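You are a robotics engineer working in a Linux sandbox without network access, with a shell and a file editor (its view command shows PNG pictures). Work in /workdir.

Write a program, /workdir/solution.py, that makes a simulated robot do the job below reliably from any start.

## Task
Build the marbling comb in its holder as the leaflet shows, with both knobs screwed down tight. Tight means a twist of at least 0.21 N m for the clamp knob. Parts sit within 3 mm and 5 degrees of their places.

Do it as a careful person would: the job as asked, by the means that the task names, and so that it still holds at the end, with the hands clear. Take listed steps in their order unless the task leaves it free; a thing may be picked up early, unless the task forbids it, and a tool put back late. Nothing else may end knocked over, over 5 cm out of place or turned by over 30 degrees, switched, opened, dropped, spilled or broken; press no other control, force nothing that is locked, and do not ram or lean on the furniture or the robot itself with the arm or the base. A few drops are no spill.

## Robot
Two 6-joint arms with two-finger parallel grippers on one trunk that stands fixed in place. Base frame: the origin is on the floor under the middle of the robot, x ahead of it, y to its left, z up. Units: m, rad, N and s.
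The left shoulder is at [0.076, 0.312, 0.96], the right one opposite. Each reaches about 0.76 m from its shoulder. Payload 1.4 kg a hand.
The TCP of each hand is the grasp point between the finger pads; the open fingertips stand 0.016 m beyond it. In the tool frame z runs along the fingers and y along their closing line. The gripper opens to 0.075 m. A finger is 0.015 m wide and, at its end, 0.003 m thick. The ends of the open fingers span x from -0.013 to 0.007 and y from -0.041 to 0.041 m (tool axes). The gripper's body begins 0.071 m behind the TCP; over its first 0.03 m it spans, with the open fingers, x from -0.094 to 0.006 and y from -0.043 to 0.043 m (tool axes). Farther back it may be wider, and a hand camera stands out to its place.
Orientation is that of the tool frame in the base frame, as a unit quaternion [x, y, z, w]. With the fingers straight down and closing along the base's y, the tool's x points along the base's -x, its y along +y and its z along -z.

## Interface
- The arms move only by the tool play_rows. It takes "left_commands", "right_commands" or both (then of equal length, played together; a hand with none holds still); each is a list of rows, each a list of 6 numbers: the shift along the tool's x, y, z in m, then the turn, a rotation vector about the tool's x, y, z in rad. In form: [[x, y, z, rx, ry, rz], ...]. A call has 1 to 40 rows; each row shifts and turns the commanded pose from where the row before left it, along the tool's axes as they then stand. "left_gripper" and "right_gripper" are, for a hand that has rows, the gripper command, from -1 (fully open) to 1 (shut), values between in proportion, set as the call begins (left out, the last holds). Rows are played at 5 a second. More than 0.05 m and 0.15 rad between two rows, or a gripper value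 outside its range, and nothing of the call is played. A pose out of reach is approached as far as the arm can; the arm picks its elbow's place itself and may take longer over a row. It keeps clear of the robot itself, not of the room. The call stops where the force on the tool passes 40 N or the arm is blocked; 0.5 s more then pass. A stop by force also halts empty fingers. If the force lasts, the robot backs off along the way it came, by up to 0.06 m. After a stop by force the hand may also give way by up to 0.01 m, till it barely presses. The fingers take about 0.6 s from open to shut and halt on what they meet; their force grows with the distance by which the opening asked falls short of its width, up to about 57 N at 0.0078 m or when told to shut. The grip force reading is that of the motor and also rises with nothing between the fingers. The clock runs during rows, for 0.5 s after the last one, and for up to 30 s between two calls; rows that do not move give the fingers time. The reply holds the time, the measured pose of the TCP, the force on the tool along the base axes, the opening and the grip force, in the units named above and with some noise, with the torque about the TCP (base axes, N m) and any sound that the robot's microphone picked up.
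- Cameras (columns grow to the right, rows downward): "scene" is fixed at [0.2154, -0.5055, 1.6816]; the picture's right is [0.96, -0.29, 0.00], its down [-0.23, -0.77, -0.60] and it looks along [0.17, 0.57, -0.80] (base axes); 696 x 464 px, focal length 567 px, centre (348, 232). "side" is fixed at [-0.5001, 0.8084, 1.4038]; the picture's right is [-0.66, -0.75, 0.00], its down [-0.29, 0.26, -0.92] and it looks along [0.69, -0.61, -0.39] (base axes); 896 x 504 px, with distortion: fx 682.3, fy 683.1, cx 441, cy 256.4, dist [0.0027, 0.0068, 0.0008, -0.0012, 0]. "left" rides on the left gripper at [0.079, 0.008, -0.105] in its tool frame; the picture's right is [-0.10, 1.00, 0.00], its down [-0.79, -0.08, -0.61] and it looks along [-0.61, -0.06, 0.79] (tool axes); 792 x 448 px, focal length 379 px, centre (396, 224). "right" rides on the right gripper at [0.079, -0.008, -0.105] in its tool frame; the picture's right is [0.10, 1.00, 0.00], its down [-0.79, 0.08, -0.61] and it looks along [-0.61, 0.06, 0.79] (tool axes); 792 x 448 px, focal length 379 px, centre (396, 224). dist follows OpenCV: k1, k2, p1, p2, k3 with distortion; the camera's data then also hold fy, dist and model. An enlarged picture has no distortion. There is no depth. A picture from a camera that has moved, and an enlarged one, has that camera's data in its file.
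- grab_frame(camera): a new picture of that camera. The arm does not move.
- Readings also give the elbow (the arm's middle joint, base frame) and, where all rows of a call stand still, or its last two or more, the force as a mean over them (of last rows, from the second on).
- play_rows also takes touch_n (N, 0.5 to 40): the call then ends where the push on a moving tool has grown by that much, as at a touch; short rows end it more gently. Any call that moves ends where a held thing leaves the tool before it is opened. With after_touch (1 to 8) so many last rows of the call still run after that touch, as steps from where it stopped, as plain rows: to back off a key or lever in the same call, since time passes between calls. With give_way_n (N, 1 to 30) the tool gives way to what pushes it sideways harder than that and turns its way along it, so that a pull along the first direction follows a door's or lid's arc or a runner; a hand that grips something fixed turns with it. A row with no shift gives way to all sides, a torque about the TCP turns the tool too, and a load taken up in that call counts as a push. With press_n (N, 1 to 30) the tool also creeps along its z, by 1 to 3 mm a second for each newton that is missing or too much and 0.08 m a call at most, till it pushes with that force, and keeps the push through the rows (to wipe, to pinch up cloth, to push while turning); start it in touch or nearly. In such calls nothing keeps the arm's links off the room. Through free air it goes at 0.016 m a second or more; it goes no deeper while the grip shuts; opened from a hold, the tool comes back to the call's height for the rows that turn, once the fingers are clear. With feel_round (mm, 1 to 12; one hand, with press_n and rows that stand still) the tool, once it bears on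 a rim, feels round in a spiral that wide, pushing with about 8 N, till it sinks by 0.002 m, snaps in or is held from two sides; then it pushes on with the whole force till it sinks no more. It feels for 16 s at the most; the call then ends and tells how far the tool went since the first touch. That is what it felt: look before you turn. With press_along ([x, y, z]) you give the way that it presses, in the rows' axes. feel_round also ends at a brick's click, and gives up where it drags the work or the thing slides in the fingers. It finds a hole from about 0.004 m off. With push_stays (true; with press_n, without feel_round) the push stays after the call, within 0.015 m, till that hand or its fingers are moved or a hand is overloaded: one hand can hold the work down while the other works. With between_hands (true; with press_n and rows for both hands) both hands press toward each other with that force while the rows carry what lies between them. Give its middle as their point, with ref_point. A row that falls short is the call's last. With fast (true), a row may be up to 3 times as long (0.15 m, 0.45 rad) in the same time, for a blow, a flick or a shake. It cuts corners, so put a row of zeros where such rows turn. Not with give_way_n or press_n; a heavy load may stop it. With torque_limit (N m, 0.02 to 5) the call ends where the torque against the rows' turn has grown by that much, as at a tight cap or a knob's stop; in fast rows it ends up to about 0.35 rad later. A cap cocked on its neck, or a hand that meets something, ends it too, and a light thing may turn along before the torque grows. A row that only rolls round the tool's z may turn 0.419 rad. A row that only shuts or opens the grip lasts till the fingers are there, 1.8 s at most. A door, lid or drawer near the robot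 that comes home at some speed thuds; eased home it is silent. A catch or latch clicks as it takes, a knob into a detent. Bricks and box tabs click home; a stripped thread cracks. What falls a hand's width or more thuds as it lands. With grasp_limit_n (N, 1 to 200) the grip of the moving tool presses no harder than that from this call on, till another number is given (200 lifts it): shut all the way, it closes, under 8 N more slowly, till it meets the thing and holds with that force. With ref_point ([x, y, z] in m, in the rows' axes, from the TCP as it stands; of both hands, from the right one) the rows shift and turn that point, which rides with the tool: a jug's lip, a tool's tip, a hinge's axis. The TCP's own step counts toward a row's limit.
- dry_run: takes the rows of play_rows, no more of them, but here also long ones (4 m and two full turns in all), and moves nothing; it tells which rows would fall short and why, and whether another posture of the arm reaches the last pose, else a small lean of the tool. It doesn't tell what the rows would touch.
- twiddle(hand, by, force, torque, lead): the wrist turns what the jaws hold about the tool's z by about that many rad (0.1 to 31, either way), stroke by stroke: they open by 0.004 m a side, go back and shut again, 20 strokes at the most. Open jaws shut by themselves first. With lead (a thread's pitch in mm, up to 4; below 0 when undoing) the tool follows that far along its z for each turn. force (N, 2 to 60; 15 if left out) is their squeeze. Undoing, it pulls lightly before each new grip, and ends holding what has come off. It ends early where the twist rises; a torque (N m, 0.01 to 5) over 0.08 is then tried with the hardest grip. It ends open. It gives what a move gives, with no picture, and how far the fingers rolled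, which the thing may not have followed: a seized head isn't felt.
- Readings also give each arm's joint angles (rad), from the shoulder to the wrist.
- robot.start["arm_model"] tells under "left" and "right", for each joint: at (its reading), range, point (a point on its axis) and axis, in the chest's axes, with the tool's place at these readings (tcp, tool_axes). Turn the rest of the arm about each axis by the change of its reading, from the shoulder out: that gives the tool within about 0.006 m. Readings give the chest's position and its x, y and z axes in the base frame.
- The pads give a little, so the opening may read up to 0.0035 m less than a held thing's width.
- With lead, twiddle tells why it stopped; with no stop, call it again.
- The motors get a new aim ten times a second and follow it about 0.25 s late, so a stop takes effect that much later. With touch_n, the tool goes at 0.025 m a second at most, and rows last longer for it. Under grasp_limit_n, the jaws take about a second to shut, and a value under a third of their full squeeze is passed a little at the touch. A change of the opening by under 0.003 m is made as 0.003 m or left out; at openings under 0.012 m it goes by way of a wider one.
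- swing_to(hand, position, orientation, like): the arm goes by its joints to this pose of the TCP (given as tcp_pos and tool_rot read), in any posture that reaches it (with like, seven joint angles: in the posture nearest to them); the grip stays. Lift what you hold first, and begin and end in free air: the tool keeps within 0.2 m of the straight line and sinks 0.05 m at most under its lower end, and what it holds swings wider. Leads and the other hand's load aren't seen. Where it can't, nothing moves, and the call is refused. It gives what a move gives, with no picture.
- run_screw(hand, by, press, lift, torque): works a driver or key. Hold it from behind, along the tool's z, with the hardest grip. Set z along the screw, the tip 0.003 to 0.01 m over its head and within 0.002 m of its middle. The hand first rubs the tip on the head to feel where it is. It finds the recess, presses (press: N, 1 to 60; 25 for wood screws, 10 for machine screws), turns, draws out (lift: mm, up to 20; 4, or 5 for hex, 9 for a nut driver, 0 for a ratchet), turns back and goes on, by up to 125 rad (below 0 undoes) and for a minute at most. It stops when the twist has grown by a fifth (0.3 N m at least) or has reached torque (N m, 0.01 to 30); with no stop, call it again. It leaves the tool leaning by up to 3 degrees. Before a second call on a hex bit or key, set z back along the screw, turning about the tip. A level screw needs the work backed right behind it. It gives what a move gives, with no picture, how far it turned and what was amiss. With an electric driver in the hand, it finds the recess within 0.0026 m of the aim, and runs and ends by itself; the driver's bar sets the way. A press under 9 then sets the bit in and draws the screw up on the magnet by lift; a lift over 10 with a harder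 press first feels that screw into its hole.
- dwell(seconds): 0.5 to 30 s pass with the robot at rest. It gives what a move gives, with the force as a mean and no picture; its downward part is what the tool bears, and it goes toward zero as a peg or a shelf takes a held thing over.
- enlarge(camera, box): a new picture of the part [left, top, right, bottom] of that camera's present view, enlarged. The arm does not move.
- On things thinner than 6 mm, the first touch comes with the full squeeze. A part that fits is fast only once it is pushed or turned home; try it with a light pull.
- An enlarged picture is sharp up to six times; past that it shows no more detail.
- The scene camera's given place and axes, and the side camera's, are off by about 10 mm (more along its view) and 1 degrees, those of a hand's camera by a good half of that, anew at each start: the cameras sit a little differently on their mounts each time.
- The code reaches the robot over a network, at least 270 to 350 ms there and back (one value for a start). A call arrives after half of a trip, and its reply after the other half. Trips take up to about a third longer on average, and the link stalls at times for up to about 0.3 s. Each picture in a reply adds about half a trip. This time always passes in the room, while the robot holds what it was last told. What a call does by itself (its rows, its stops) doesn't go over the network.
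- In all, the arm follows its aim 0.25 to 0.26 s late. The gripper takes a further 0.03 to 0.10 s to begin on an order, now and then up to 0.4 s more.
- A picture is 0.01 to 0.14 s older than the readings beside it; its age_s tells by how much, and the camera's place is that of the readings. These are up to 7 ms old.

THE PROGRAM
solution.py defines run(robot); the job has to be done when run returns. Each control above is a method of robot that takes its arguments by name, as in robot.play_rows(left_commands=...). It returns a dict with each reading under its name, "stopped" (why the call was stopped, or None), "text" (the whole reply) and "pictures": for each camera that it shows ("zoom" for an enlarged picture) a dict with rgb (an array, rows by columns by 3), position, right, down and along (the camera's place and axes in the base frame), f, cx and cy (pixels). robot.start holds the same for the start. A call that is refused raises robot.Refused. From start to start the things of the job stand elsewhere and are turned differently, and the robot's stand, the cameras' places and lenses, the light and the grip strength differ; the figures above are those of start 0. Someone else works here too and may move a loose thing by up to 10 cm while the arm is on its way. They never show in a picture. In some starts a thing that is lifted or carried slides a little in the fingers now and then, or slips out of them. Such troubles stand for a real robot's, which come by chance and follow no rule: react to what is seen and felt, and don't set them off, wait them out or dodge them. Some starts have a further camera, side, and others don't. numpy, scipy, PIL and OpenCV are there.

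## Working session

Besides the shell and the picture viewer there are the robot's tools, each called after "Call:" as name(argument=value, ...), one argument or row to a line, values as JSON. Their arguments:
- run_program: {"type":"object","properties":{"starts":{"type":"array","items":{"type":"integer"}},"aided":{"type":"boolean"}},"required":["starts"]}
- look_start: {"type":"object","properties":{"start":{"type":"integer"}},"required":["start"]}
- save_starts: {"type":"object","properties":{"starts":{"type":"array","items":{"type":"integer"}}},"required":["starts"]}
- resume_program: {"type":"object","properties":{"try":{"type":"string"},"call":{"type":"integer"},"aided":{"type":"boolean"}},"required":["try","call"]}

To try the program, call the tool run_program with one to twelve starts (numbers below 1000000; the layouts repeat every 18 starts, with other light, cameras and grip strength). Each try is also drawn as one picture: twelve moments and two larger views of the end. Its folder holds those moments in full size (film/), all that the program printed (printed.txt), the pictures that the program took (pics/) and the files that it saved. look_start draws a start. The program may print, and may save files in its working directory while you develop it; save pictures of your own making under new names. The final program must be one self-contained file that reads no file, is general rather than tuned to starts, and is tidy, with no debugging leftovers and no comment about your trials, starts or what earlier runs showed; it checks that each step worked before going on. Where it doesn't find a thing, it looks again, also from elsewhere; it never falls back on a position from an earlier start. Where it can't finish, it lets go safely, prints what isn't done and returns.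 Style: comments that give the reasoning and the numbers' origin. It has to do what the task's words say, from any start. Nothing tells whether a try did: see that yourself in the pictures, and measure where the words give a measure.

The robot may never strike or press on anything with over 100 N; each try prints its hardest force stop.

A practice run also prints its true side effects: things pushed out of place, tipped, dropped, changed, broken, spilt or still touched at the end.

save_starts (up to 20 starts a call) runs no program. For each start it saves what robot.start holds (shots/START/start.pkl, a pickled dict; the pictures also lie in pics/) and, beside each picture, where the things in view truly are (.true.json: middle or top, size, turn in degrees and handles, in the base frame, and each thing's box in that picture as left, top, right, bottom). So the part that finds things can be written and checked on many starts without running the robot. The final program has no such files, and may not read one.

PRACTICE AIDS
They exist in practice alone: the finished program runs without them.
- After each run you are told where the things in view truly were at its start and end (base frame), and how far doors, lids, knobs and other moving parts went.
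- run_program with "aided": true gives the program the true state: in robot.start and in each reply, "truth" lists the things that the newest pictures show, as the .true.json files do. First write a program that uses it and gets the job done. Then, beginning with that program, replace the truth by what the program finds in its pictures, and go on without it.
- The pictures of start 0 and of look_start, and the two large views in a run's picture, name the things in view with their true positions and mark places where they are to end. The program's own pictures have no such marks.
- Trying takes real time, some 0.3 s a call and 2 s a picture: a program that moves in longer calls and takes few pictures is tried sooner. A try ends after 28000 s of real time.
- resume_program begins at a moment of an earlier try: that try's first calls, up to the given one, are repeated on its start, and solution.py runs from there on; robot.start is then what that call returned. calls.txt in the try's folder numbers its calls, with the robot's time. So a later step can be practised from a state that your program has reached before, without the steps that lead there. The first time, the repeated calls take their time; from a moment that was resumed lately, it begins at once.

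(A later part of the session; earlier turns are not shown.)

Call:
run_program(
  starts=[104,122,140,98,91,93,97,100,102,105,106,101],
)

```text
start 104: the program crashed; ended at 1503 s after 521 calls; force stops 0; side effects: none; picture: runs/024_start104/film.png
truly, at the start (base frame, m): thin pin middle [0.435, 0.224, 0.774], turned 90.0 degrees; thick pin middle [0.435, 0.184, 0.774], turned 90.0 degrees; thin pin middle [0.475, 0.224, 0.774], turned 90.0 degrees; guide peg middle [0.612, 0.162, 0.746], turned -151.0 degrees; thick pin middle [0.516, 0.225, 0.774], turned 90.0 degrees; thin pin middle [0.515, 0.184, 0.774], turned 90.0 degrees; thick pin middle [0.555, 0.224, 0.774], turned 90.0 degrees; thin pin middle [0.555, 0.184, 0.774], turned 90.0 degrees; thick pin middle [0.434, -0.325, 0.774], turned 90.0 degrees; thin pin middle [0.436, -0.364, 0.774], turned 90.0 degrees; guide peg middle [0.712, -0.12, 0.746], turned -32.0 degrees; thick pin middle [0.475, -0.366, 0.774], turned 90.0 degrees; thin pin middle [0.516, -0.324, 0.774], turned 90.0 degrees; thick pin middle [0.515, -0.366, 0.774], turned 90.0 degrees; thin pin middle [0.556, -0.325, 0.774], turned 90.0 degrees; cork strip middle [0.508, -0.07, 0.754], turned -90.0 degrees
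truly, at the end (base frame, m): thin pin middle [0.435, 0.224, 0.774], turned 90.0 degrees; thick pin middle [0.435, 0.184, 0.774], turned 90.0 degrees; thin pin middle [0.475, 0.224, 0.774], turned 90.0 degrees; guide peg middle [0.612, 0.162, 0.746], turned -151.0 degrees; thick pin middle [0.516, 0.225, 0.774], turned 90.0 degrees; thin pin middle [0.515, 0.184, 0.774], turned 90.0 degrees; thick pin middle [0.555, 0.224, 0.774], turned 90.0 degrees; thin pin middle [0.555, 0.184, 0.774], turned 90.0 degrees; thick pin middle [0.427, -0.326, 0.774], turned 92.0 degrees; thin pin middle [0.431, -0.366, 0.774], turned 92.0 degrees; guide peg middle [0.625, 0.083, 0.802], turned -92.0 degrees; thick pin middle [0.469, -0.366, 0.774], turned 93.0 degrees; thin pin middle [0.509, -0.322, 0.774], turned 93.0 degrees; thick pin middle [0.509, -0.364, 0.774], turned 93.0 degrees; thin pin middle [0.549, -0.322, 0.774], turned 93.0 degrees; cork strip middle [0.498, -0.074, 0.754], turned -85.0 degrees
Trouble: a guide peg is not where it was.
Trouble: a clamp bar is out of reach.
Trouble: a clamp bar is out of reach.
Trouble: a guide peg is not where it was.
Trouble: a guide peg is not where it was.
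Trouble: a guide peg is not where it was.
GIVEN UP 13
Trouble: a guide peg has been moved.
Trouble: a clamp bar has slipped out of the fingers.
Traceback (most recent call last):
  File "solution.py", line 2529, in run
    left = builder.build()
  File "solution.py", line 2503, in build
    self.persist(self.bring_knobs_near)
    ~~~~~~~~~~~~^^^^^^^^^^^^^^^^^^^^^^^
  File "solution.py", line 2481, in persist
    step(*place)
    ~~~~^^^^^^^^
  File "solution.py", line 2316, in bring_knobs_near
    self.put_away(self.fetch(knob, onward))
                  ~~~~~~~~~~^^^^^^^^^^^^^^
  File "solution.py", line 2018, in fetch
    self.inspect(self.nearest(thing), thing)
    ~~~~~~~~~~~~^^^^^^^^^^^^^^^^^^^^^^^^^^^^
  File "solution.py", line 1683, in inspect
    view = self.view_of(arm, thing, None if wider else near, opening, strayed + wider, eye)
  File "solution.py", line 1647, in view_of
    self.go(arm, self.viewpoint(arm, points, opening, near, shun, [thing]), None if arm.load else opening, hold=2)
    ~~~~~~~^^^^^^^^^^^^^^^^^^^^^^^^^^^^^^^^^^^^^^^^^^^^^^^^^^^^^^^^^^^^^^^^^^^^^^^^^^^^^^^^^^^^^^^^^^^^^^^^^^^^^^^
  File "solution.py", line 1245, in go
    stopped = arm.swing(*way, pace=min(pace, safe), opening=opening, **options)
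  File "solution.py", line 922, in swing
    return self.play(aims, **options)
           ~~~~~~~~~^^^^^^^^^^^^^^^^^
  File "solution.py", line 879, in play
    if _ONLINE[0] and self.reply["clock"] > LIMIT[0]: raise TimeoutError  # DEV
                                                      ^^^^^^^^^^^^^^^^^^
TimeoutError

start 122: the program ran to its end; ended at 1221 s after 481 calls; force stops 0; side effects: none; picture: runs/024_start122/film.png
truly, at the start (base frame, m): thin pin middle [0.435, 0.224, 0.774], turned 90.0 degrees; thick pin middle [0.435, 0.184, 0.774], turned 90.0 degrees; thin pin middle [0.475, 0.224, 0.774], turned 90.0 degrees; guide peg middle [0.612, 0.162, 0.746], turned -151.0 degrees; thick pin middle [0.516, 0.225, 0.774], turned 90.0 degrees; thin pin middle [0.515, 0.184, 0.774], turned 90.0 degrees; thick pin middle [0.555, 0.224, 0.774], turned 90.0 degrees; thin pin middle [0.555, 0.184, 0.774], turned 90.0 degrees; thick pin middle [0.434, -0.325, 0.774], turned 90.0 degrees; thin pin middle [0.436, -0.364, 0.774], turned 90.0 degrees; guide peg middle [0.712, -0.12, 0.746], turned -32.0 degrees; thick pin middle [0.475, -0.366, 0.774], turned 90.0 degrees; thin pin middle [0.516, -0.324, 0.774], turned 90.0 degrees; thick pin middle [0.515, -0.366, 0.774], turned 90.0 degrees; thin pin middle [0.556, -0.325, 0.774], turned 90.0 degrees; cork strip middle [0.508, -0.07, 0.754], turned -90.0 degrees
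truly, at the end (base frame, m): thin pin middle [0.435, 0.224, 0.774], turned 90.0 degrees; thick pin middle [0.435, 0.184, 0.774], turned 90.0 degrees; thin pin middle [0.475, 0.224, 0.774], turned 90.0 degrees; guide peg middle [0.624, 0.084, 0.801], turned 75.0 degrees; thick pin middle [0.516, 0.225, 0.774], turned 90.0 degrees; thin pin middle [0.515, 0.184, 0.774], turned 90.0 degrees; thick pin middle [0.555, 0.224, 0.774], turned 90.0 degrees; thin pin middle [0.555, 0.184, 0.774], turned 90.0 degrees; thick pin middle [0.434, -0.325, 0.774], turned 90.0 degrees; thin pin middle [0.436, -0.364, 0.774], turned 90.0 degrees; guide peg middle [0.624, -0.222, 0.801], turned 20.0 degrees; thick pin middle [0.475, -0.366, 0.774], turned 90.0 degrees; thin pin middle [0.516, -0.324, 0.774], turned 90.0 degrees; thick pin middle [0.515, -0.366, 0.774], turned 90.0 degrees; thin pin middle [0.556, -0.325, 0.774], turned 90.0 degrees; cork strip middle [0.624, -0.069, 0.825], turned -90.0 degrees
Trouble: a knob is not where it was.
Trouble: a knob is not where it was.
The comb is built and both knobs are tight.

start 140: the program crashed; ended at 1502 s after 560 calls; force stops 0; side effects: comb handle is still touched; picture: runs/024_start140/film.png
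truly, at the start (base frame, m): thin pin middle [0.435, 0.224, 0.774], turned 90.0 degrees; thick pin middle [0.435, 0.184, 0.774], turned 90.0 degrees; thin pin middle [0.475, 0.224, 0.774], turned 90.0 degrees; guide peg middle [0.612, 0.162, 0.746], turned -151.0 degrees; thick pin middle [0.516, 0.225, 0.774], turned 90.0 degrees; thin pin middle [0.515, 0.184, 0.774], turned 90.0 degrees; thick pin middle [0.555, 0.224, 0.774], turned 90.0 degrees; thin pin middle [0.555, 0.184, 0.774], turned 90.0 degrees; thick pin middle [0.434, -0.325, 0.774], turned 90.0 degrees; thin pin middle [0.436, -0.364, 0.774], turned 90.0 degrees; guide peg middle [0.712, -0.12, 0.746], turned -32.0 degrees; thick pin middle [0.475, -0.366, 0.774], turned 90.0 degrees; thin pin middle [0.516, -0.324, 0.774], turned 90.0 degrees; thick pin middle [0.515, -0.366, 0.774], turned 90.0 degrees; thin pin middle [0.556, -0.325, 0.774], turned 90.0 degrees; cork strip middle [0.508, -0.07, 0.754], turned -90.0 degrees
truly, at the end (base frame, m): thin pin middle [0.435, 0.224, 0.774], turned 90.0 degrees; thick pin middle [0.435, 0.184, 0.774], turned 90.0 degrees; thin pin middle [0.475, 0.224, 0.774], turned 90.0 degrees; guide peg middle [0.624, 0.084, 0.801], turned 55.0 degrees; thick pin middle [0.516, 0.225, 0.774], turned 90.0 degrees; thin pin middle [0.515, 0.184, 0.774], turned 90.0 degrees; thick pin middle [0.555, 0.224, 0.774], turned 90.0 degrees; thin pin middle [0.555, 0.184, 0.774], turned 90.0 degrees; thick pin middle [0.434, -0.325, 0.774], turned 90.0 degrees; thin pin middle [0.436, -0.364, 0.774], turned 90.0 degrees; guide peg middle [0.624, -0.222, 0.801], turned 100.0 degrees; thick pin middle [0.475, -0.366, 0.774], turned 90.0 degrees; thin pin middle [0.516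, -0.324, 0.774], turned 90.0 degrees; thick pin middle [0.515, -0.366, 0.774], turned 90.0 degrees; thin pin middle [0.556, -0.325, 0.774], turned 90.0 degrees; cork strip middle [0.624, -0.068, 0.825], turned -90.0 degrees
Trouble: a guide peg is out of reach.
Trouble: something is in the way of the right hand.
Trouble: a knob is not where it was.
Trouble: a knob is not where it was.
Traceback (most recent call last):
  File "solution.py", line 2529, in run
    left = builder.build()
  File "solution.py", line 2505, in build
    if not (ready and self.persist(step, Thing(shape, self.holder.pose @ Pose(np.array(at) * MM)))):
                      ~~~~~~~~~~~~^^^^^^^^^^^^^^^^^^^^^^^^^^^^^^^^^^^^^^^^^^^^^^^^^^^^^^^^^^^^^^^^
  File "solution.py", line 2481, in persist
    step(*place)
    ~~~~^^^^^^^^
  File "solution.py", line 2289, in lay
    arm = self.fetch_strip(self.find(place.shape), bar @ over + -7 * MM * UP)
  File "solution.py", line 2282, in fetch_strip
    return self.hand_over(giver, faces, pairs(giver, giver.load.pose))
           ~~~~~~~~~~~~~~^^^^^^^^^^^^^^^^^^^^^^^^^^^^^^^^^^^^^^^^^^^^^
  File "solution.py", line 1825, in hand_over
    taker.line(taker.aim_for(tool), pace=0.4, hold=2)
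    ~~~~~~~~~~^^^^^^^^^^^^^^^^^^^^^^^^^^^^^^^^^^^^^^^
  File "solution.py", line 933, in line
    return self.play(start.turned(steps[:, 3:], start.p) + steps[:, :3], **options)
           ~~~~~~~~~^^^^^^^^^^^^^^^^^^^^^^^^^^^^^^^^^^^^^^^^^^^^^^^^^^^^^^^^^^^^^^^
  File "solution.py", line 879, in play
    if _ONLINE[0] and self.reply["clock"] > LIMIT[0]: raise TimeoutError  # DEV
                                                      ^^^^^^^^^^^^^^^^^^
TimeoutError

start 98: the program ran to its end; ended at 684 s after 282 calls; force stops 0; side effects: none; picture: runs/024_start98/film.png
truly, at the start (base frame, m): thin pin middle [0.403, 0.379, 0.774], turned 95.0 degrees; thick pin middle [0.406, 0.339, 0.774], turned 95.0 degrees; thin pin middle [0.442, 0.383, 0.774], turned 95.0 degrees; guide peg middle [0.577, 0.456, 0.746], turned -91.0 degrees; thick pin middle [0.483, 0.387, 0.774], turned 95.0 degrees; thin pin middle [0.486, 0.346, 0.774], turned 95.0 degrees; thick pin middle [0.522, 0.389, 0.774], turned 95.0 degrees; thin pin middle [0.525, 0.35, 0.774], turned 95.0 degrees; thick pin middle [0.368, -0.182, 0.774], turned 108.0 degrees; thin pin middle [0.381, -0.219, 0.774], turned 108.0 degrees; guide peg middle [0.652, -0.064, 0.746], turned 117.0 degrees; thick pin middle [0.419, -0.208, 0.774], turned 108.0 degrees; thin pin middle [0.445, -0.156, 0.774], turned 108.0 degrees; thick pin middle [0.457, -0.196, 0.774], turned 108.0 degrees; thin pin middle [0.484, -0.145, 0.774], turned 108.0 degrees; cork strip middle [0.473, 0.06, 0.754], turned -84.0 degrees
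truly, at the end (base frame, m): thin pin middle [0.403, 0.379, 0.774], turned 95.0 degrees; thick pin middle [0.406, 0.339, 0.774], turned 95.0 degrees; thin pin middle [0.442, 0.383, 0.774], turned 95.0 degrees; guide peg middle [0.574, 0.233, 0.801], turned 101.0 degrees; thick pin middle [0.483, 0.387, 0.774], turned 95.0 degrees; thin pin middle [0.486, 0.346, 0.774], turned 95.0 degrees; thick pin middle [0.522, 0.389, 0.774], turned 95.0 degrees; thin pin middle [0.525, 0.35, 0.774], turned 95.0 degrees; thick pin middle [0.368, -0.182, 0.774], turned 108.0 degrees; thin pin middle [0.381, -0.219, 0.774], turned 108.0 degrees; guide peg middle [0.574, -0.073, 0.801], turned -42.0 degrees; thick pin middle [0.419, -0.208, 0.774], turned 108.0 degrees; thin pin middle [0.445, -0.156, 0.774], turned 108.0 degrees; thick pin middle [0.457, -0.196, 0.774], turned 108.0 degrees; thin pin middle [0.484, -0.145, 0.774], turned 108.0 degrees; cork strip middle [0.574, 0.08, 0.825], turned -90.0 degrees
The comb is built and both knobs are tight.

start 91: the program ran to its end; ended at 573 s after 255 calls; force stops 0; side effects: none; picture: runs/024_start91/film.png
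truly, at the start (base frame, m): thin pin middle [0.478, 0.35, 0.774], turned 85.0 degrees; thick pin middle [0.474, 0.31, 0.774], turned 85.0 degrees; thin pin middle [0.518, 0.346, 0.774], turned 85.0 degrees; guide peg middle [0.477, 0.409, 0.746], turned 66.0 degrees; thick pin middle [0.559, 0.343, 0.774], turned 85.0 degrees; thin pin middle [0.554, 0.303, 0.774], turned 85.0 degrees; thick pin middle [0.597, 0.339, 0.774], turned 85.0 degrees; thin pin middle [0.594, 0.299, 0.774], turned 85.0 degrees; thick pin middle [0.432, -0.198, 0.774], turned 79.0 degrees; thin pin middle [0.426, -0.236, 0.774], turned 79.0 degrees; guide peg middle [0.373, 0.009, 0.746], turned 62.0 degrees; thick pin middle [0.464, -0.246, 0.774], turned 79.0 degrees; thin pin middle [0.512, -0.213, 0.774], turned 79.0 degrees; thick pin middle [0.503, -0.254, 0.774], turned 79.0 degrees; thin pin middle [0.552, -0.222, 0.774], turned 79.0 degrees; cork strip middle [0.526, 0.084, 0.754], turned -93.0 degrees
truly, at the end (base frame, m): thin pin middle [0.478, 0.35, 0.774], turned 85.0 degrees; thick pin middle [0.474, 0.31, 0.774], turned 85.0 degrees; thin pin middle [0.518, 0.346, 0.774], turned 85.0 degrees; guide peg middle [0.624, 0.234, 0.801], turned 68.0 degrees; thick pin middle [0.559, 0.343, 0.774], turned 85.0 degrees; thin pin middle [0.554, 0.303, 0.774], turned 85.0 degrees; thick pin middle [0.597, 0.339, 0.774], turned 85.0 degrees; thin pin middle [0.594, 0.299, 0.774], turned 85.0 degrees; thick pin middle [0.432, -0.198, 0.774], turned 79.0 degrees; thin pin middle [0.426, -0.236, 0.774], turned 79.0 degrees; guide peg middle [0.624, -0.072, 0.801], turned 122.0 degrees; thick pin middle [0.464, -0.246, 0.774], turned 79.0 degrees; thin pin middle [0.512, -0.213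, 0.774], turned 79.0 degrees; thick pin middle [0.503, -0.254, 0.774], turned 79.0 degrees; thin pin middle [0.552, -0.222, 0.774], turned 79.0 degrees; cork strip middle [0.624, 0.081, 0.825], turned -90.0 degrees
The comb is built and both knobs are tight.

start 93: the program ran to its end; ended at 763 s after 328 calls; force stops 0; side effects: none; picture: runs/024_start93/film.png
truly, at the start (base frame, m): thin pin middle [0.406, 0.364, 0.774], turned 91.0 degrees; thick pin middle [0.406, 0.324, 0.774], turned 91.0 degrees; thin pin middle [0.446, 0.365, 0.774], turned 91.0 degrees; guide peg middle [0.56, 0.069, 0.746], turned -96.0 degrees; thick pin middle [0.487, 0.366, 0.774], turned 91.0 degrees; thin pin middle [0.486, 0.325, 0.774], turned 91.0 degrees; thick pin middle [0.526, 0.366, 0.774], turned 91.0 degrees; thin pin middle [0.526, 0.326, 0.774], turned 91.0 degrees; thick pin middle [0.436, -0.203, 0.774], turned 93.0 degrees; thin pin middle [0.44, -0.242, 0.774], turned 93.0 degrees; guide peg middle [0.446, -0.292, 0.746], turned -109.0 degrees; thick pin middle [0.48, -0.242, 0.774], turned 93.0 degrees; thin pin middle [0.518, -0.198, 0.774], turned 93.0 degrees; thick pin middle [0.519, -0.24, 0.774], turned 93.0 degrees; thin pin middle [0.558, -0.196, 0.774], turned 93.0 degrees; cork strip middle [0.483, 0.071, 0.754], turned -87.0 degrees
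truly, at the end (base frame, m): thin pin middle [0.406, 0.364, 0.774], turned 91.0 degrees; thick pin middle [0.406, 0.324, 0.774], turned 91.0 degrees; thin pin middle [0.446, 0.365, 0.774], turned 91.0 degrees; guide peg middle [0.624, 0.182, 0.801], turned 73.0 degrees; thick pin middle [0.487, 0.366, 0.774], turned 91.0 degrees; thin pin middle [0.486, 0.325, 0.774], turned 91.0 degrees; thick pin middle [0.526, 0.366, 0.774], turned 91.0 degrees; thin pin middle [0.526, 0.326, 0.774], turned 91.0 degrees; thick pin middle [0.436, -0.203, 0.774], turned 93.0 degrees; thin pin middle [0.44, -0.242, 0.774], turned 93.0 degrees; guide peg middle [0.626, -0.123, 0.801], turned 102.0 degrees; thick pin middle [0.48, -0.242, 0.774], turned 93.0 degrees; thin pin middle [0.518, -0.198, 0.774], turned 93.0 degrees; thick pin middle [0.519, -0.24, 0.774], turned 93.0 degrees; thin pin middle [0.558, -0.196, 0.774], turned 93.0 degrees; cork strip middle [0.625, 0.03, 0.825], turned -90.0 degrees
Trouble: a guide peg is not in the hand as it should be.
The comb is built and both knobs are tight.

start 97: the program ran to its end; ended at 939 s after 503 calls; force stops 0; side effects: none; picture: runs/024_start97/film.png
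truly, at the start (base frame, m): thin pin middle [0.344, 0.284, 0.774], turned 94.0 degrees; thick pin middle [0.347, 0.244, 0.774], turned 94.0 degrees; thin pin middle [0.384, 0.286, 0.774], turned 94.0 degrees; guide peg middle [0.563, 0.323, 0.746], turned -158.0 degrees; thick pin middle [0.425, 0.29, 0.774], turned 94.0 degrees; thin pin middle [0.427, 0.249, 0.774], turned 94.0 degrees; thick pin middle [0.464, 0.291, 0.774], turned 94.0 degrees; thin pin middle [0.466, 0.251, 0.774], turned 94.0 degrees; thick pin middle [0.437, -0.191, 0.774], turned 77.0 degrees; thin pin middle [0.429, -0.23, 0.774], turned 77.0 degrees; guide peg middle [0.305, 0.035, 0.746], turned 137.0 degrees; thick pin middle [0.467, -0.241, 0.774], turned 77.0 degrees; thin pin middle [0.516, -0.208, 0.774], turned 77.0 degrees; thick pin middle [0.506, -0.249, 0.774], turned 77.0 degrees; thin pin middle [0.556, -0.218, 0.774], turned 77.0 degrees; cork strip middle [0.461, 0.017, 0.754], turned -95.0 degrees
truly, at the end (base frame, m): thin pin middle [0.344, 0.284, 0.774], turned 94.0 degrees; thick pin middle [0.347, 0.244, 0.774], turned 94.0 degrees; thin pin middle [0.384, 0.286, 0.774], turned 94.0 degrees; guide peg middle [0.573, 0.182, 0.807], turned 75.0 degrees; thick pin middle [0.425, 0.29, 0.774], turned 94.0 degrees; thin pin middle [0.427, 0.249, 0.774], turned 94.0 degrees; thick pin middle [0.464, 0.291, 0.774], turned 94.0 degrees; thin pin middle [0.466, 0.251, 0.774], turned 94.0 degrees; thick pin middle [0.437, -0.191, 0.774], turned 77.0 degrees; thin pin middle [0.429, -0.23, 0.774], turned 77.0 degrees; guide peg middle [0.573, -0.124, 0.806], turned 108.0 degrees; thick pin middle [0.467, -0.241, 0.774], turned 77.0 degrees; thin pin middle [0.516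, -0.208, 0.774], turned 77.0 degrees; thick pin middle [0.506, -0.249, 0.774], turned 77.0 degrees; thin pin middle [0.556, -0.218, 0.774], turned 77.0 degrees; cork strip middle [0.578, 0.029, 0.829], turned -90.0 degrees
Trouble: a clamp bar is not seen on the studs.
Trouble: a strip is not in sight.
Trouble: a strip is not in sight.
Trouble: a strip is not in sight.
Trouble: a strip is not in sight.
Trouble: a strip is not in sight.
GIVEN UP 16
Trouble: a strip is not in sight.
Trouble: a strip is not in sight.
Trouble: a strip is not in sight.
Trouble: a strip is not in sight.
Trouble: a strip is not in sight.
Trouble: a strip is not in sight.
Not fitted: clamp bar

start 100: the program ran to its end; ended at 612 s after 272 calls; force stops 0; side effects: none; picture: runs/024_start100/film.png
truly, at the start (base frame, m): thin pin middle [0.451, 0.206, 0.774], turned 93.0 degrees; thick pin middle [0.453, 0.166, 0.774], turned 93.0 degrees; thin pin middle [0.491, 0.208, 0.774], turned 93.0 degrees; guide peg middle [0.527, 0.3, 0.746], turned 144.0 degrees; thick pin middle [0.532, 0.211, 0.774], turned 93.0 degrees; thin pin middle [0.533, 0.17, 0.774], turned 93.0 degrees; thick pin middle [0.571, 0.212, 0.774], turned 93.0 degrees; thin pin middle [0.573, 0.172, 0.774], turned 93.0 degrees; thick pin middle [0.501, -0.334, 0.774], turned 75.0 degrees; thin pin middle [0.492, -0.373, 0.774], turned 75.0 degrees; guide peg middle [0.58, -0.281, 0.746], turned 92.0 degrees; thick pin middle [0.529, -0.385, 0.774], turned 75.0 degrees; thin pin middle [0.579, -0.355, 0.774], turned 75.0 degrees; thick pin middle [0.568, -0.395, 0.774], turned 75.0 degrees; thin pin middle [0.618, -0.367, 0.774], turned 75.0 degrees; cork strip middle [0.578, -0.033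, 0.754], turned -90.0 degrees
truly, at the end (base frame, m): thin pin middle [0.451, 0.206, 0.774], turned 93.0 degrees; thick pin middle [0.453, 0.166, 0.774], turned 93.0 degrees; thin pin middle [0.491, 0.208, 0.774], turned 93.0 degrees; guide peg middle [0.674, 0.085, 0.801], turned 76.0 degrees; thick pin middle [0.532, 0.211, 0.774], turned 93.0 degrees; thin pin middle [0.533, 0.17, 0.774], turned 93.0 degrees; thick pin middle [0.571, 0.212, 0.774], turned 93.0 degrees; thin pin middle [0.573, 0.172, 0.774], turned 93.0 degrees; thick pin middle [0.501, -0.334, 0.774], turned 75.0 degrees; thin pin middle [0.492, -0.373, 0.774], turned 75.0 degrees; guide peg middle [0.674, -0.221, 0.801], turned 124.0 degrees; thick pin middle [0.529, -0.385, 0.774], turned 75.0 degrees; thin pin middle [0.579, -0.355, 0.774], turned 75.0 degrees; thick pin middle [0.568, -0.395, 0.774], turned 75.0 degrees; thin pin middle [0.618, -0.367, 0.774], turned 75.0 degrees; cork strip middle [0.674, -0.068, 0.825], turned -90.0 degrees
The comb is built and both knobs are tight.

start 102: the program ran to its end; ended at 574 s after 265 calls; force stops 0; side effects: none; picture: runs/024_start102/film.png
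truly, at the start (base frame, m): thin pin middle [0.487, 0.236, 0.774], turned 99.0 degrees; thick pin middle [0.493, 0.197, 0.774], turned 99.0 degrees; thin pin middle [0.527, 0.242, 0.774], turned 99.0 degrees; guide peg middle [0.544, 0.312, 0.746], turned 51.0 degrees; thick pin middle [0.567, 0.249, 0.774], turned 99.0 degrees; thin pin middle [0.572, 0.209, 0.774], turned 99.0 degrees; thick pin middle [0.606, 0.254, 0.774], turned 99.0 degrees; thin pin middle [0.612, 0.214, 0.774], turned 99.0 degrees; thick pin middle [0.448, -0.321, 0.774], turned 94.0 degrees; thin pin middle [0.452, -0.36, 0.774], turned 94.0 degrees; guide peg middle [0.421, -0.118, 0.746], turned 2.0 degrees; thick pin middle [0.491, -0.36, 0.774], turned 94.0 degrees; thin pin middle [0.529, -0.315, 0.774], turned 94.0 degrees; thick pin middle [0.531, -0.357, 0.774], turned 94.0 degrees; thin pin middle [0.57, -0.314, 0.774], turned 94.0 degrees; cork strip middle [0.563, -0.112, 0.754], turned -93.0 degrees
truly, at the end (base frame, m): thin pin middle [0.487, 0.236, 0.774], turned 99.0 degrees; thick pin middle [0.493, 0.197, 0.774], turned 99.0 degrees; thin pin middle [0.527, 0.242, 0.774], turned 99.0 degrees; guide peg middle [0.674, 0.084, 0.801], turned 47.0 degrees; thick pin middle [0.567, 0.249, 0.774], turned 99.0 degrees; thin pin middle [0.572, 0.209, 0.774], turned 99.0 degrees; thick pin middle [0.606, 0.254, 0.774], turned 99.0 degrees; thin pin middle [0.612, 0.214, 0.774], turned 99.0 degrees; thick pin middle [0.448, -0.321, 0.774], turned 94.0 degrees; thin pin middle [0.452, -0.36, 0.774], turned 94.0 degrees; guide peg middle [0.674, -0.222, 0.801], turned 107.0 degrees; thick pin middle [0.491, -0.36, 0.774], turned 94.0 degrees; thin pin middle [0.529, -0.315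, 0.774], turned 94.0 degrees; thick pin middle [0.531, -0.357, 0.774], turned 94.0 degrees; thin pin middle [0.57, -0.314, 0.774], turned 94.0 degrees; cork strip middle [0.675, -0.068, 0.825], turned -90.0 degrees
The comb is built and both knobs are tight.

start 105: the program ran to its end; ended at 421 s after 175 calls; force stops 0; side effects: none; picture: runs/024_start105/film.png
truly, at the start (base frame, m): thin pin middle [0.451, 0.241, 0.774], turned 90.0 degrees; thick pin middle [0.451, 0.201, 0.774], turned 90.0 degrees; thin pin middle [0.491, 0.241, 0.774], turned 90.0 degrees; guide peg middle [0.368, 0.074, 0.746], turned 157.0 degrees; thick pin middle [0.533, 0.242, 0.774], turned 90.0 degrees; thin pin middle [0.531, 0.201, 0.774], turned 90.0 degrees; thick pin middle [0.571, 0.241, 0.774], turned 90.0 degrees; thin pin middle [0.571, 0.201, 0.774], turned 90.0 degrees; thick pin middle [0.471, -0.301, 0.774], turned 98.0 degrees; thin pin middle [0.478, -0.339, 0.774], turned 98.0 degrees; guide peg middle [0.391, -0.245, 0.746], turned -14.0 degrees; thick pin middle [0.517, -0.336, 0.774], turned 98.0 degrees; thin pin middle [0.552, -0.289, 0.774], turned 98.0 degrees; thick pin middle [0.557, -0.331, 0.774], turned 98.0 degrees; thin pin middle [0.592, -0.284, 0.774], turned 98.0 degrees; cork strip middle [0.505, 0.001, 0.754], turned -91.0 degrees
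truly, at the end (base frame, m): thin pin middle [0.451, 0.241, 0.774], turned 90.0 degrees; thick pin middle [0.451, 0.201, 0.774], turned 90.0 degrees; thin pin middle [0.491, 0.241, 0.774], turned 90.0 degrees; guide peg middle [0.624, 0.133, 0.801], turned 68.0 degrees; thick pin middle [0.533, 0.242, 0.774], turned 90.0 degrees; thin pin middle [0.531, 0.201, 0.774], turned 90.0 degrees; thick pin middle [0.571, 0.241, 0.774], turned 90.0 degrees; thin pin middle [0.571, 0.201, 0.774], turned 90.0 degrees; thick pin middle [0.471, -0.301, 0.774], turned 98.0 degrees; thin pin middle [0.478, -0.339, 0.774], turned 98.0 degrees; guide peg middle [0.624, -0.173, 0.801], turned 109.0 degrees; thick pin middle [0.517, -0.336, 0.774], turned 98.0 degrees; thin pin middle [0.552, -0.289, 0.774], turned 98.0 degrees; thick pin middle [0.557, -0.331, 0.774], turned 98.0 degrees; thin pin middle [0.592, -0.284, 0.774], turned 98.0 degrees; cork strip middle [0.624, -0.019, 0.825], turned -90.0 degrees
The comb is built and both knobs are tight.

start 106: the program ran to its end; ended at 751 s after 305 calls; force stops 0; side effects: none; picture: runs/024_start106/film.png
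truly, at the start (base frame, m): thin pin middle [0.491, 0.284, 0.774], turned 97.0 degrees; thick pin middle [0.496, 0.244, 0.774], turned 97.0 degrees; thin pin middle [0.531, 0.289, 0.774], turned 97.0 degrees; guide peg middle [0.373, 0.242, 0.746], turned -155.0 degrees; thick pin middle [0.571, 0.295, 0.774], turned 97.0 degrees; thin pin middle [0.575, 0.254, 0.774], turned 97.0 degrees; thick pin middle [0.61, 0.299, 0.774], turned 97.0 degrees; thin pin middle [0.615, 0.259, 0.774], turned 97.0 degrees; thick pin middle [0.473, -0.279, 0.774], turned 120.0 degrees; thin pin middle [0.494, -0.312, 0.774], turned 120.0 degrees; guide peg middle [0.561, -0.122, 0.746], turned 170.0 degrees; thick pin middle [0.529, -0.293, 0.774], turned 120.0 degrees; thin pin middle [0.543, -0.237, 0.774], turned 120.0 degrees; thick pin middle [0.563, -0.273, 0.774], turned 120.0 degrees; thin pin middle [0.578, -0.217, 0.774], turned 120.0 degrees; cork strip middle [0.508, 0.03, 0.754], turned -90.0 degrees
truly, at the end (base frame, m): thin pin middle [0.491, 0.284, 0.774], turned 97.0 degrees; thick pin middle [0.496, 0.244, 0.774], turned 97.0 degrees; thin pin middle [0.531, 0.289, 0.774], turned 97.0 degrees; guide peg middle [0.624, 0.183, 0.801], turned 86.0 degrees; thick pin middle [0.571, 0.295, 0.774], turned 97.0 degrees; thin pin middle [0.575, 0.254, 0.774], turned 97.0 degrees; thick pin middle [0.61, 0.299, 0.774], turned 97.0 degrees; thin pin middle [0.615, 0.259, 0.774], turned 97.0 degrees; thick pin middle [0.473, -0.279, 0.774], turned 120.0 degrees; thin pin middle [0.494, -0.312, 0.774], turned 120.0 degrees; guide peg middle [0.624, -0.123, 0.801], turned 101.0 degrees; thick pin middle [0.529, -0.293, 0.774], turned 120.0 degrees; thin pin middle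 [0.543, -0.237, 0.774], turned 120.0 degrees; thick pin middle [0.563, -0.273, 0.774], turned 120.0 degrees; thin pin middle [0.578, -0.217, 0.774], turned 120.0 degrees; cork strip middle [0.624, 0.03, 0.825], turned -90.0 degrees
The comb is built and both knobs are tight.

start 101: the program ran to its end; ended at 1105 s after 474 calls; force stops 0; side effects: none; picture: runs/024_start101/film.png
truly, at the start (base frame, m): thin pin middle [0.416, 0.231, 0.774], turned 67.0 degrees; thick pin middle [0.401, 0.195, 0.774], turned 67.0 degrees; thin pin middle [0.453, 0.216, 0.774], turned 67.0 degrees; guide peg middle [0.305, 0.142, 0.746], turned 47.0 degrees; thick pin middle [0.492, 0.2, 0.774], turned 67.0 degrees; thin pin middle [0.475, 0.163, 0.774], turned 67.0 degrees; thick pin middle [0.527, 0.185, 0.774], turned 67.0 degrees; thin pin middle [0.511, 0.148, 0.774], turned 67.0 degrees; thick pin middle [0.449, -0.314, 0.774], turned 99.0 degrees; thin pin middle [0.456, -0.353, 0.774], turned 99.0 degrees; guide peg middle [0.629, -0.381, 0.746], turned -54.0 degrees; thick pin middle [0.495, -0.349, 0.774], turned 99.0 degrees; thin pin middle [0.529, -0.301, 0.774], turned 99.0 degrees; thick pin middle [0.535, -0.343, 0.774], turned 99.0 degrees; thin pin middle [0.569, -0.296, 0.774], turned 99.0 degrees; cork strip middle [0.464, -0.066, 0.754], turned -97.0 degrees
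truly, at the end (base frame, m): thin pin middle [0.416, 0.231, 0.774], turned 67.0 degrees; thick pin middle [0.401, 0.195, 0.774], turned 67.0 degrees; thin pin middle [0.453, 0.216, 0.774], turned 67.0 degrees; guide peg middle [0.573, 0.084, 0.806], turned 3.0 degrees; thick pin middle [0.492, 0.2, 0.774], turned 67.0 degrees; thin pin middle [0.475, 0.163, 0.774], turned 67.0 degrees; thick pin middle [0.527, 0.185, 0.774], turned 67.0 degrees; thin pin middle [0.511, 0.148, 0.774], turned 67.0 degrees; thick pin middle [0.449, -0.314, 0.774], turned 99.0 degrees; thin pin middle [0.457, -0.353, 0.774], turned 99.0 degrees; guide peg middle [0.573, -0.222, 0.806], turned 100.0 degrees; thick pin middle [0.495, -0.349, 0.774], turned 99.0 degrees; thin pin middle [0.529, -0.301, 0.774], turned 99.0 degrees; thick pin middle [0.534, -0.343, 0.774], turned 99.0 degrees; thin pin middle [0.569, -0.297, 0.774], turned 99.0 degrees; cork strip middle [0.578, -0.069, 0.829], turned -90.0 degrees
Trouble: a clamp bar is not seen on the studs.
Trouble: a clamp bar is not where it was.
Trouble: a clamp bar is not where it was.
Trouble: a clamp bar is not where it was.
Trouble: a clamp bar is not where it was.
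Trouble: a clamp bar is not where it was.
GIVEN UP 16
Not fitted: clamp bar
```

```bash
cd /workdir; for s in 91 93 97 98 100 101 102 105 106 122 140; do echo "== $s"; sed -n '/^STEP 15/,$p' runs/024_start$s/log.txt | grep -E "^(deep|seated|wiggled|face|TROUBLE a c|on )" | tr -s ' ' | cut -c1-100 | head -14; done
```

```text
== 91
face [ -6. -30. -2.] 10 -1.0 0.87
on 0 [[-0.4, -1.2, -7.6], [0.0, -1.2, -8.0]] [-0.7 -0.8 0.2]
deep [[-2.2, 0.5, -15.0], [-2.1, 0.4, -16.7]] [ 0.6 -0.7 -1.1]
seated cork strip 0.98 246 0 [-0. -0.5 -0.4 -0. 0. -0.1]
face [ -2. -30. 8.] 0 -1.0 0.42
on 0 [[-0.6, 0.2, -6.3], [-0.2, 0.2, -6.1]] [-1.1 -1.9 1.3]
deep [[-0.0, 0.4, -16.5], [-1.4, 0.4, -17.6]] [-1.4 -1.2 -0.3]
seated clamp bar 0.91 246 0 [-0.4 0.4 -0.5 -0.1 -0.6 -0.1]
== 93
face [-6. -0. -2.] 10 -1.0 0.96
on 0 [[-0.1, 0.8, -9.3], [0.9, 0.8, -9.9]] [-1. -1.4 0.2]
deep [[0.3, 0.5, -15.7], [1.7, 0.4, -18.9]] [-0.7 -0.7 0.2]
seated cork strip 0.98 261 0 [ 0. -0.3 -0.4 -0.1 -0.1 -0.1]
face [ -2. -30. 8.] 0 -1.0 0.42
on 0 [[1.2, 0.9, -3.7], [1.2, 0.8, 0.3]] [-1.1 -1.8 -0.3]
on 1 [[-1.2, -1.2, -6.5], [-2.2, -1.2, -6.6]] [ 0.2 -0.2 0.7]
deep [[0.4, -0.2, -17.1], [-2.4, -0.2, -17.5]] [-0.3 0.1 0. ]
seated clamp bar 0.91 245 0 [ 0.7 0.2 -0.8 -0.2 0.1 -0.3]
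== 97
face [-6. -0. -2.] 10 1.0 0.92
on 0 [[-0.0, -0.4, -1.4], [-0.6, -0.4, -5.8]] [ 0.1 -0.2 1.1]
on 1 [[0.4, 0.4, -3.0], [-1.7, 0.4, -6.6]] [0.6 0.6 1. ]
on 2 [[0.7, 0.1, -2.6], [-1.6, 0.1, -5.8]] [-0.7 0.6 0.6]
on 0 [[0.1, 0.9, -9.8], [-0.6, 0.9, -9.5]] [-1.4 0.8 0.8]
deep [[-0.1, 1.5, -17.5], [0.0, 1.5, -15.4]] [-1.8 -0.1 0.2]
seated cork strip 0.99 268 0 [-0. 0. -0.4 -0.1 -0.1 -0.1]
face [ -2. -30. 8.] 0 -1.0 0.42
on 0 [[0.2, -0.2, -6.8], [-0.3, -0.2, -7.0]] [-0.5 -0.3 0.2]
deep [[0.8, 0.6, -16.1], [-0.2, 0.6, -16.4]] [-1.1 -1.1 0.1]
seated clamp bar 0.58 219 0 [-1.7 -0.5 15. -0.2 -2.7 0.1]
TROUBLE a clamp bar is not seen on the studs persist:2481/lay:2307
seated clamp bar 0.59 212 0 [ 1.3 0.9 1.7 -0. -3.6 0.1]
seated clamp bar 0.64 227 0 [ 1.7 -0.7 10. 1. 5. 1.3]
== 98
face [ -6. -30. -2.] 10 -1.0 0.86
on 0 [[-0.6, 0.6, -8.8], [-0.5, 0.6, -7.9]] [-0.4 -1.2 -0.8]
deep [[0.0, -0.6, -16.6], [-1.4, -0.6, -15.1]] [-0.1 -0.7 0.6]
seated cork strip 0.99 268 0 [ 0.1 -0.3 -0.4 -0.1 0.1 -0.1]
face [ -2. -30. 8.] 0 -1.0 0.42
on 0 [[-1.2, -0.6, -4.7], [-0.5, -0.6, -3.0]] [-0.6 -0.9 0.5]
on 1 [[-0.2, -0.1, -7.3], [-0.8, -0.1, -10.3]] [ 1. -0.5 0.1]
deep [[-0.2, -0.1, -15.0], [-2.3, -0.2, -19.1]] [-1.4 -0.6 -0.5]
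seated clamp bar 0.89 275 0 [-0. -0.7 -0.7 0.2 -0.4 0.1]
== 100
face [-6. 0. -2.] -30 1.0 0.92
on 0 [[-0.7, 0.1, -6.9], [0.3, 0.1, -7.4]] [ 0.8 -0.4 0.7]
deep [[-1.2, 0.0, -17.6], [-0.7, 0.0, -17.0]] [-0.7 1.5 1.1]
seated cork strip 0.99 261 0 [-0.1 0.2 -0.4 0. -0.1 0.1]
face [ -2. -30. 8.] 0 -1.0 0.43
on 0 [[-0.1, 0.1, -8.4], [-1.3, 0.1, -8.3]] [-1.6 -1.6 -0.2]
deep [[0.0, 0.6, -15.2], [-2.8, 0.6, -15.1]] [-1.9 -2.2 1.5]
seated clamp bar 0.89 268 0 [-0.1 -1.3 -0.8 0.2 -0.8 0.3]
== 101
face [-6. 0. -2.] -10 1.0 0.95
on 0 [[0.4, -0.4, -8.2], [-0.1, -0.4, -7.3]] [ 0.4 -0.2 0.3]
deep [[-0.0, 0.1, -18.2], [-0.8, 0.0, -16.4]] [-0.7 0.7 0.2]
seated cork strip 1.0 253 0 [-0.1 0.1 -0.4 0. 0.4 0.1]
face [-2. 30. 8.] 0 1.0 0.41
on 0 [[-0.3, -0.5, -5.1], [-0.3, -0.5, -6.5]] [-1.2 1.5 0.1]
deep [[-0.8, 0.1, -18.7], [-0.1, 0.1, -17.9]] [-1.1 1.4 0.7]
seated clamp bar 0.63 226 0 [-0.6 0.4 15.4 0.1 -2.4 -0.2]
TROUBLE a clamp bar is not seen on the studs persist:2481/lay:2307
seated clamp bar 0.59 206 0 [-0.1 0.3 15.3 0.1 -2. -0.1]
TROUBLE a clamp bar is not where it was persist:2481/lay:2289/fetch_strip:2281/fetch:2016/inspect:16
seated clamp bar 0.65 213 0 [-1. 1.2 15.9 0.3 -1.7 0.2]
TROUBLE a clamp bar is not where it was persist:2481/lay:2289/fetch_strip:2281/fetch:2016/inspect:16
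seated clamp bar 0.48 174 0 [ 1.4 0.7 13.8 0.1 0.2 0.1]
== 102
face [-6. 0. -2.] -30 1.0 0.89
on 0 [[0.3, 0.2, -7.1], [1.3, 0.2, -8.4]] [-0.5 0.4 1. ]
deep [[0.5, -0.6, -16.6], [1.7, -0.6, -17.4]] [-0.7 1.1 0.9]
seated cork strip 0.98 230 0 [-0.1 0.3 -0.4 0.1 0.1 0.1]
face [ -2. -30. 8.] 0 -1.0 0.43
on 0 [[1.3, 0.5, 2.1], [1.7, 0.5, 2.7]] [-0.3 -0.7 0.8]
on 1 [[-0.7, -0.7, -9.4], [-2.8, -0.7, -9.1]] [ 0. -0.8 0. ]
deep [[-1.2, -0.2, -15.7], [-3.0, -0.2, -15.7]] [-1.7 -1.1 1.1]
seated clamp bar 0.89 271 0 [ 0.5 -0.8 -0.9 0.1 -1.3 0.3]
== 105
face [-6. 30. -2.] -10 1.0 0.87
on 0 [[-1.4, -0.2, -6.9], [-0.6, -0.2, -7.3]] [0.9 1.2 1.7]
deep [[-1.3, -0.5, -17.8], [-0.3, -0.5, -15.8]] [0.7 0.6 0.5]
seated cork strip 0.99 266 0 [-0.1 0.5 -0.4 0. 0.5 0.1]
face [ -2. -30. 8.] 0 -1.0 0.43
on 0 [[1.0, 0.8, -2.1], [1.7, 0.7, 1.0]] [-2.2 0.1 0.5]
on 1 [[-0.3, -0.4, -6.3], [-1.1, -0.4, -6.6]] [-0.2 0.1 -0.6]
deep [[-0.3, 0.7, -17.3], [-2.4, 0.7, -18.9]] [-0.7 -2.3 0.3]
seated clamp bar 0.89 277 0 [-2.3 0.3 1.4 0.1 -0.5 0.2]
== 106
face [-6. -0. -2.] 10 -1.0 0.96
on 0 [[0.8, -0.5, -6.9], [1.2, -0.5, -6.1]] [-1.2 -0.7 0.3]
deep [[1.5, 0.5, -14.4], [0.8, 0.5, -14.6]] [-1.9 -1.3 1. ]
seated cork strip 1.0 220 0 [ 0.1 -0.4 -0.6 -0.1 -0. -0.2]
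face [-2. 30. 8.] 0 1.0 0.43
on 0 [[-0.0, -0.9, 0.1], [0.4, -0.9, -1.9]] [ 0.9 -0.1 0.3]
on 1 [[1.9, 0.6, -6.6], [1.1, 0.6, -6.0]] [-0.7 0.8 0. ]
deep [[1.7, 0.6, -19.3], [1.1, 0.6, -16.9]] [-0.2 0.1 1.3]
seated clamp bar 0.89 271 0 [-0. 0.5 -0.6 -0.1 -0.5 -0.2]
== 122
face [-6. 0. -2.] -10 1.0 0.96
on 0 [[0.6, -0.1, -10.2], [-0.1, -0.1, -9.0]] [-0.1 0.6 0.2]
deep [[1.7, 0.6, -15.5], [-0.1, 0.6, -14.9]] [-1.5 1.4 -0.1]
seated cork strip 0.99 266 0 [ 0. 0.4 -0.4 0. -0.4 0.1]
face [ -2. -30. 8.] 0 -1.0 0.43
on 0 [[0.6, 0.0, 1.1], [2.0, 0.0, 0.7]] [-0.4 0.2 1.1]
on 1 [[-1.1, -0.9, -7.8], [-1.8, -0.9, -9.7]] [0. 0.1 0.2]
deep [[-0.9, 0.2, -17.7], [-2.7, 0.2, -19.7]] [-1.5 -0.6 0. ]
seated clamp bar 0.94 268 0 [-0.1 -0.5 -0.6 -0. -0.8 0. ]
== 140
face [-6. 0. -2.] -10 1.0 0.96
on 0 [[-0.1, 0.3, -9.7], [-0.5, 0.3, -8.9]] [-0.9 1.1 0.7]
deep [[1.7, 0.2, -16.0], [1.8, 0.2, -15.0]] [-0.6 1.3 1. ]
seated cork strip 0.97 231 0 [ 0.1 0.7 -0.5 -0.1 0.2 -0.1]
face [ -2. -30. 8.] 0 -1.0 0.43
```

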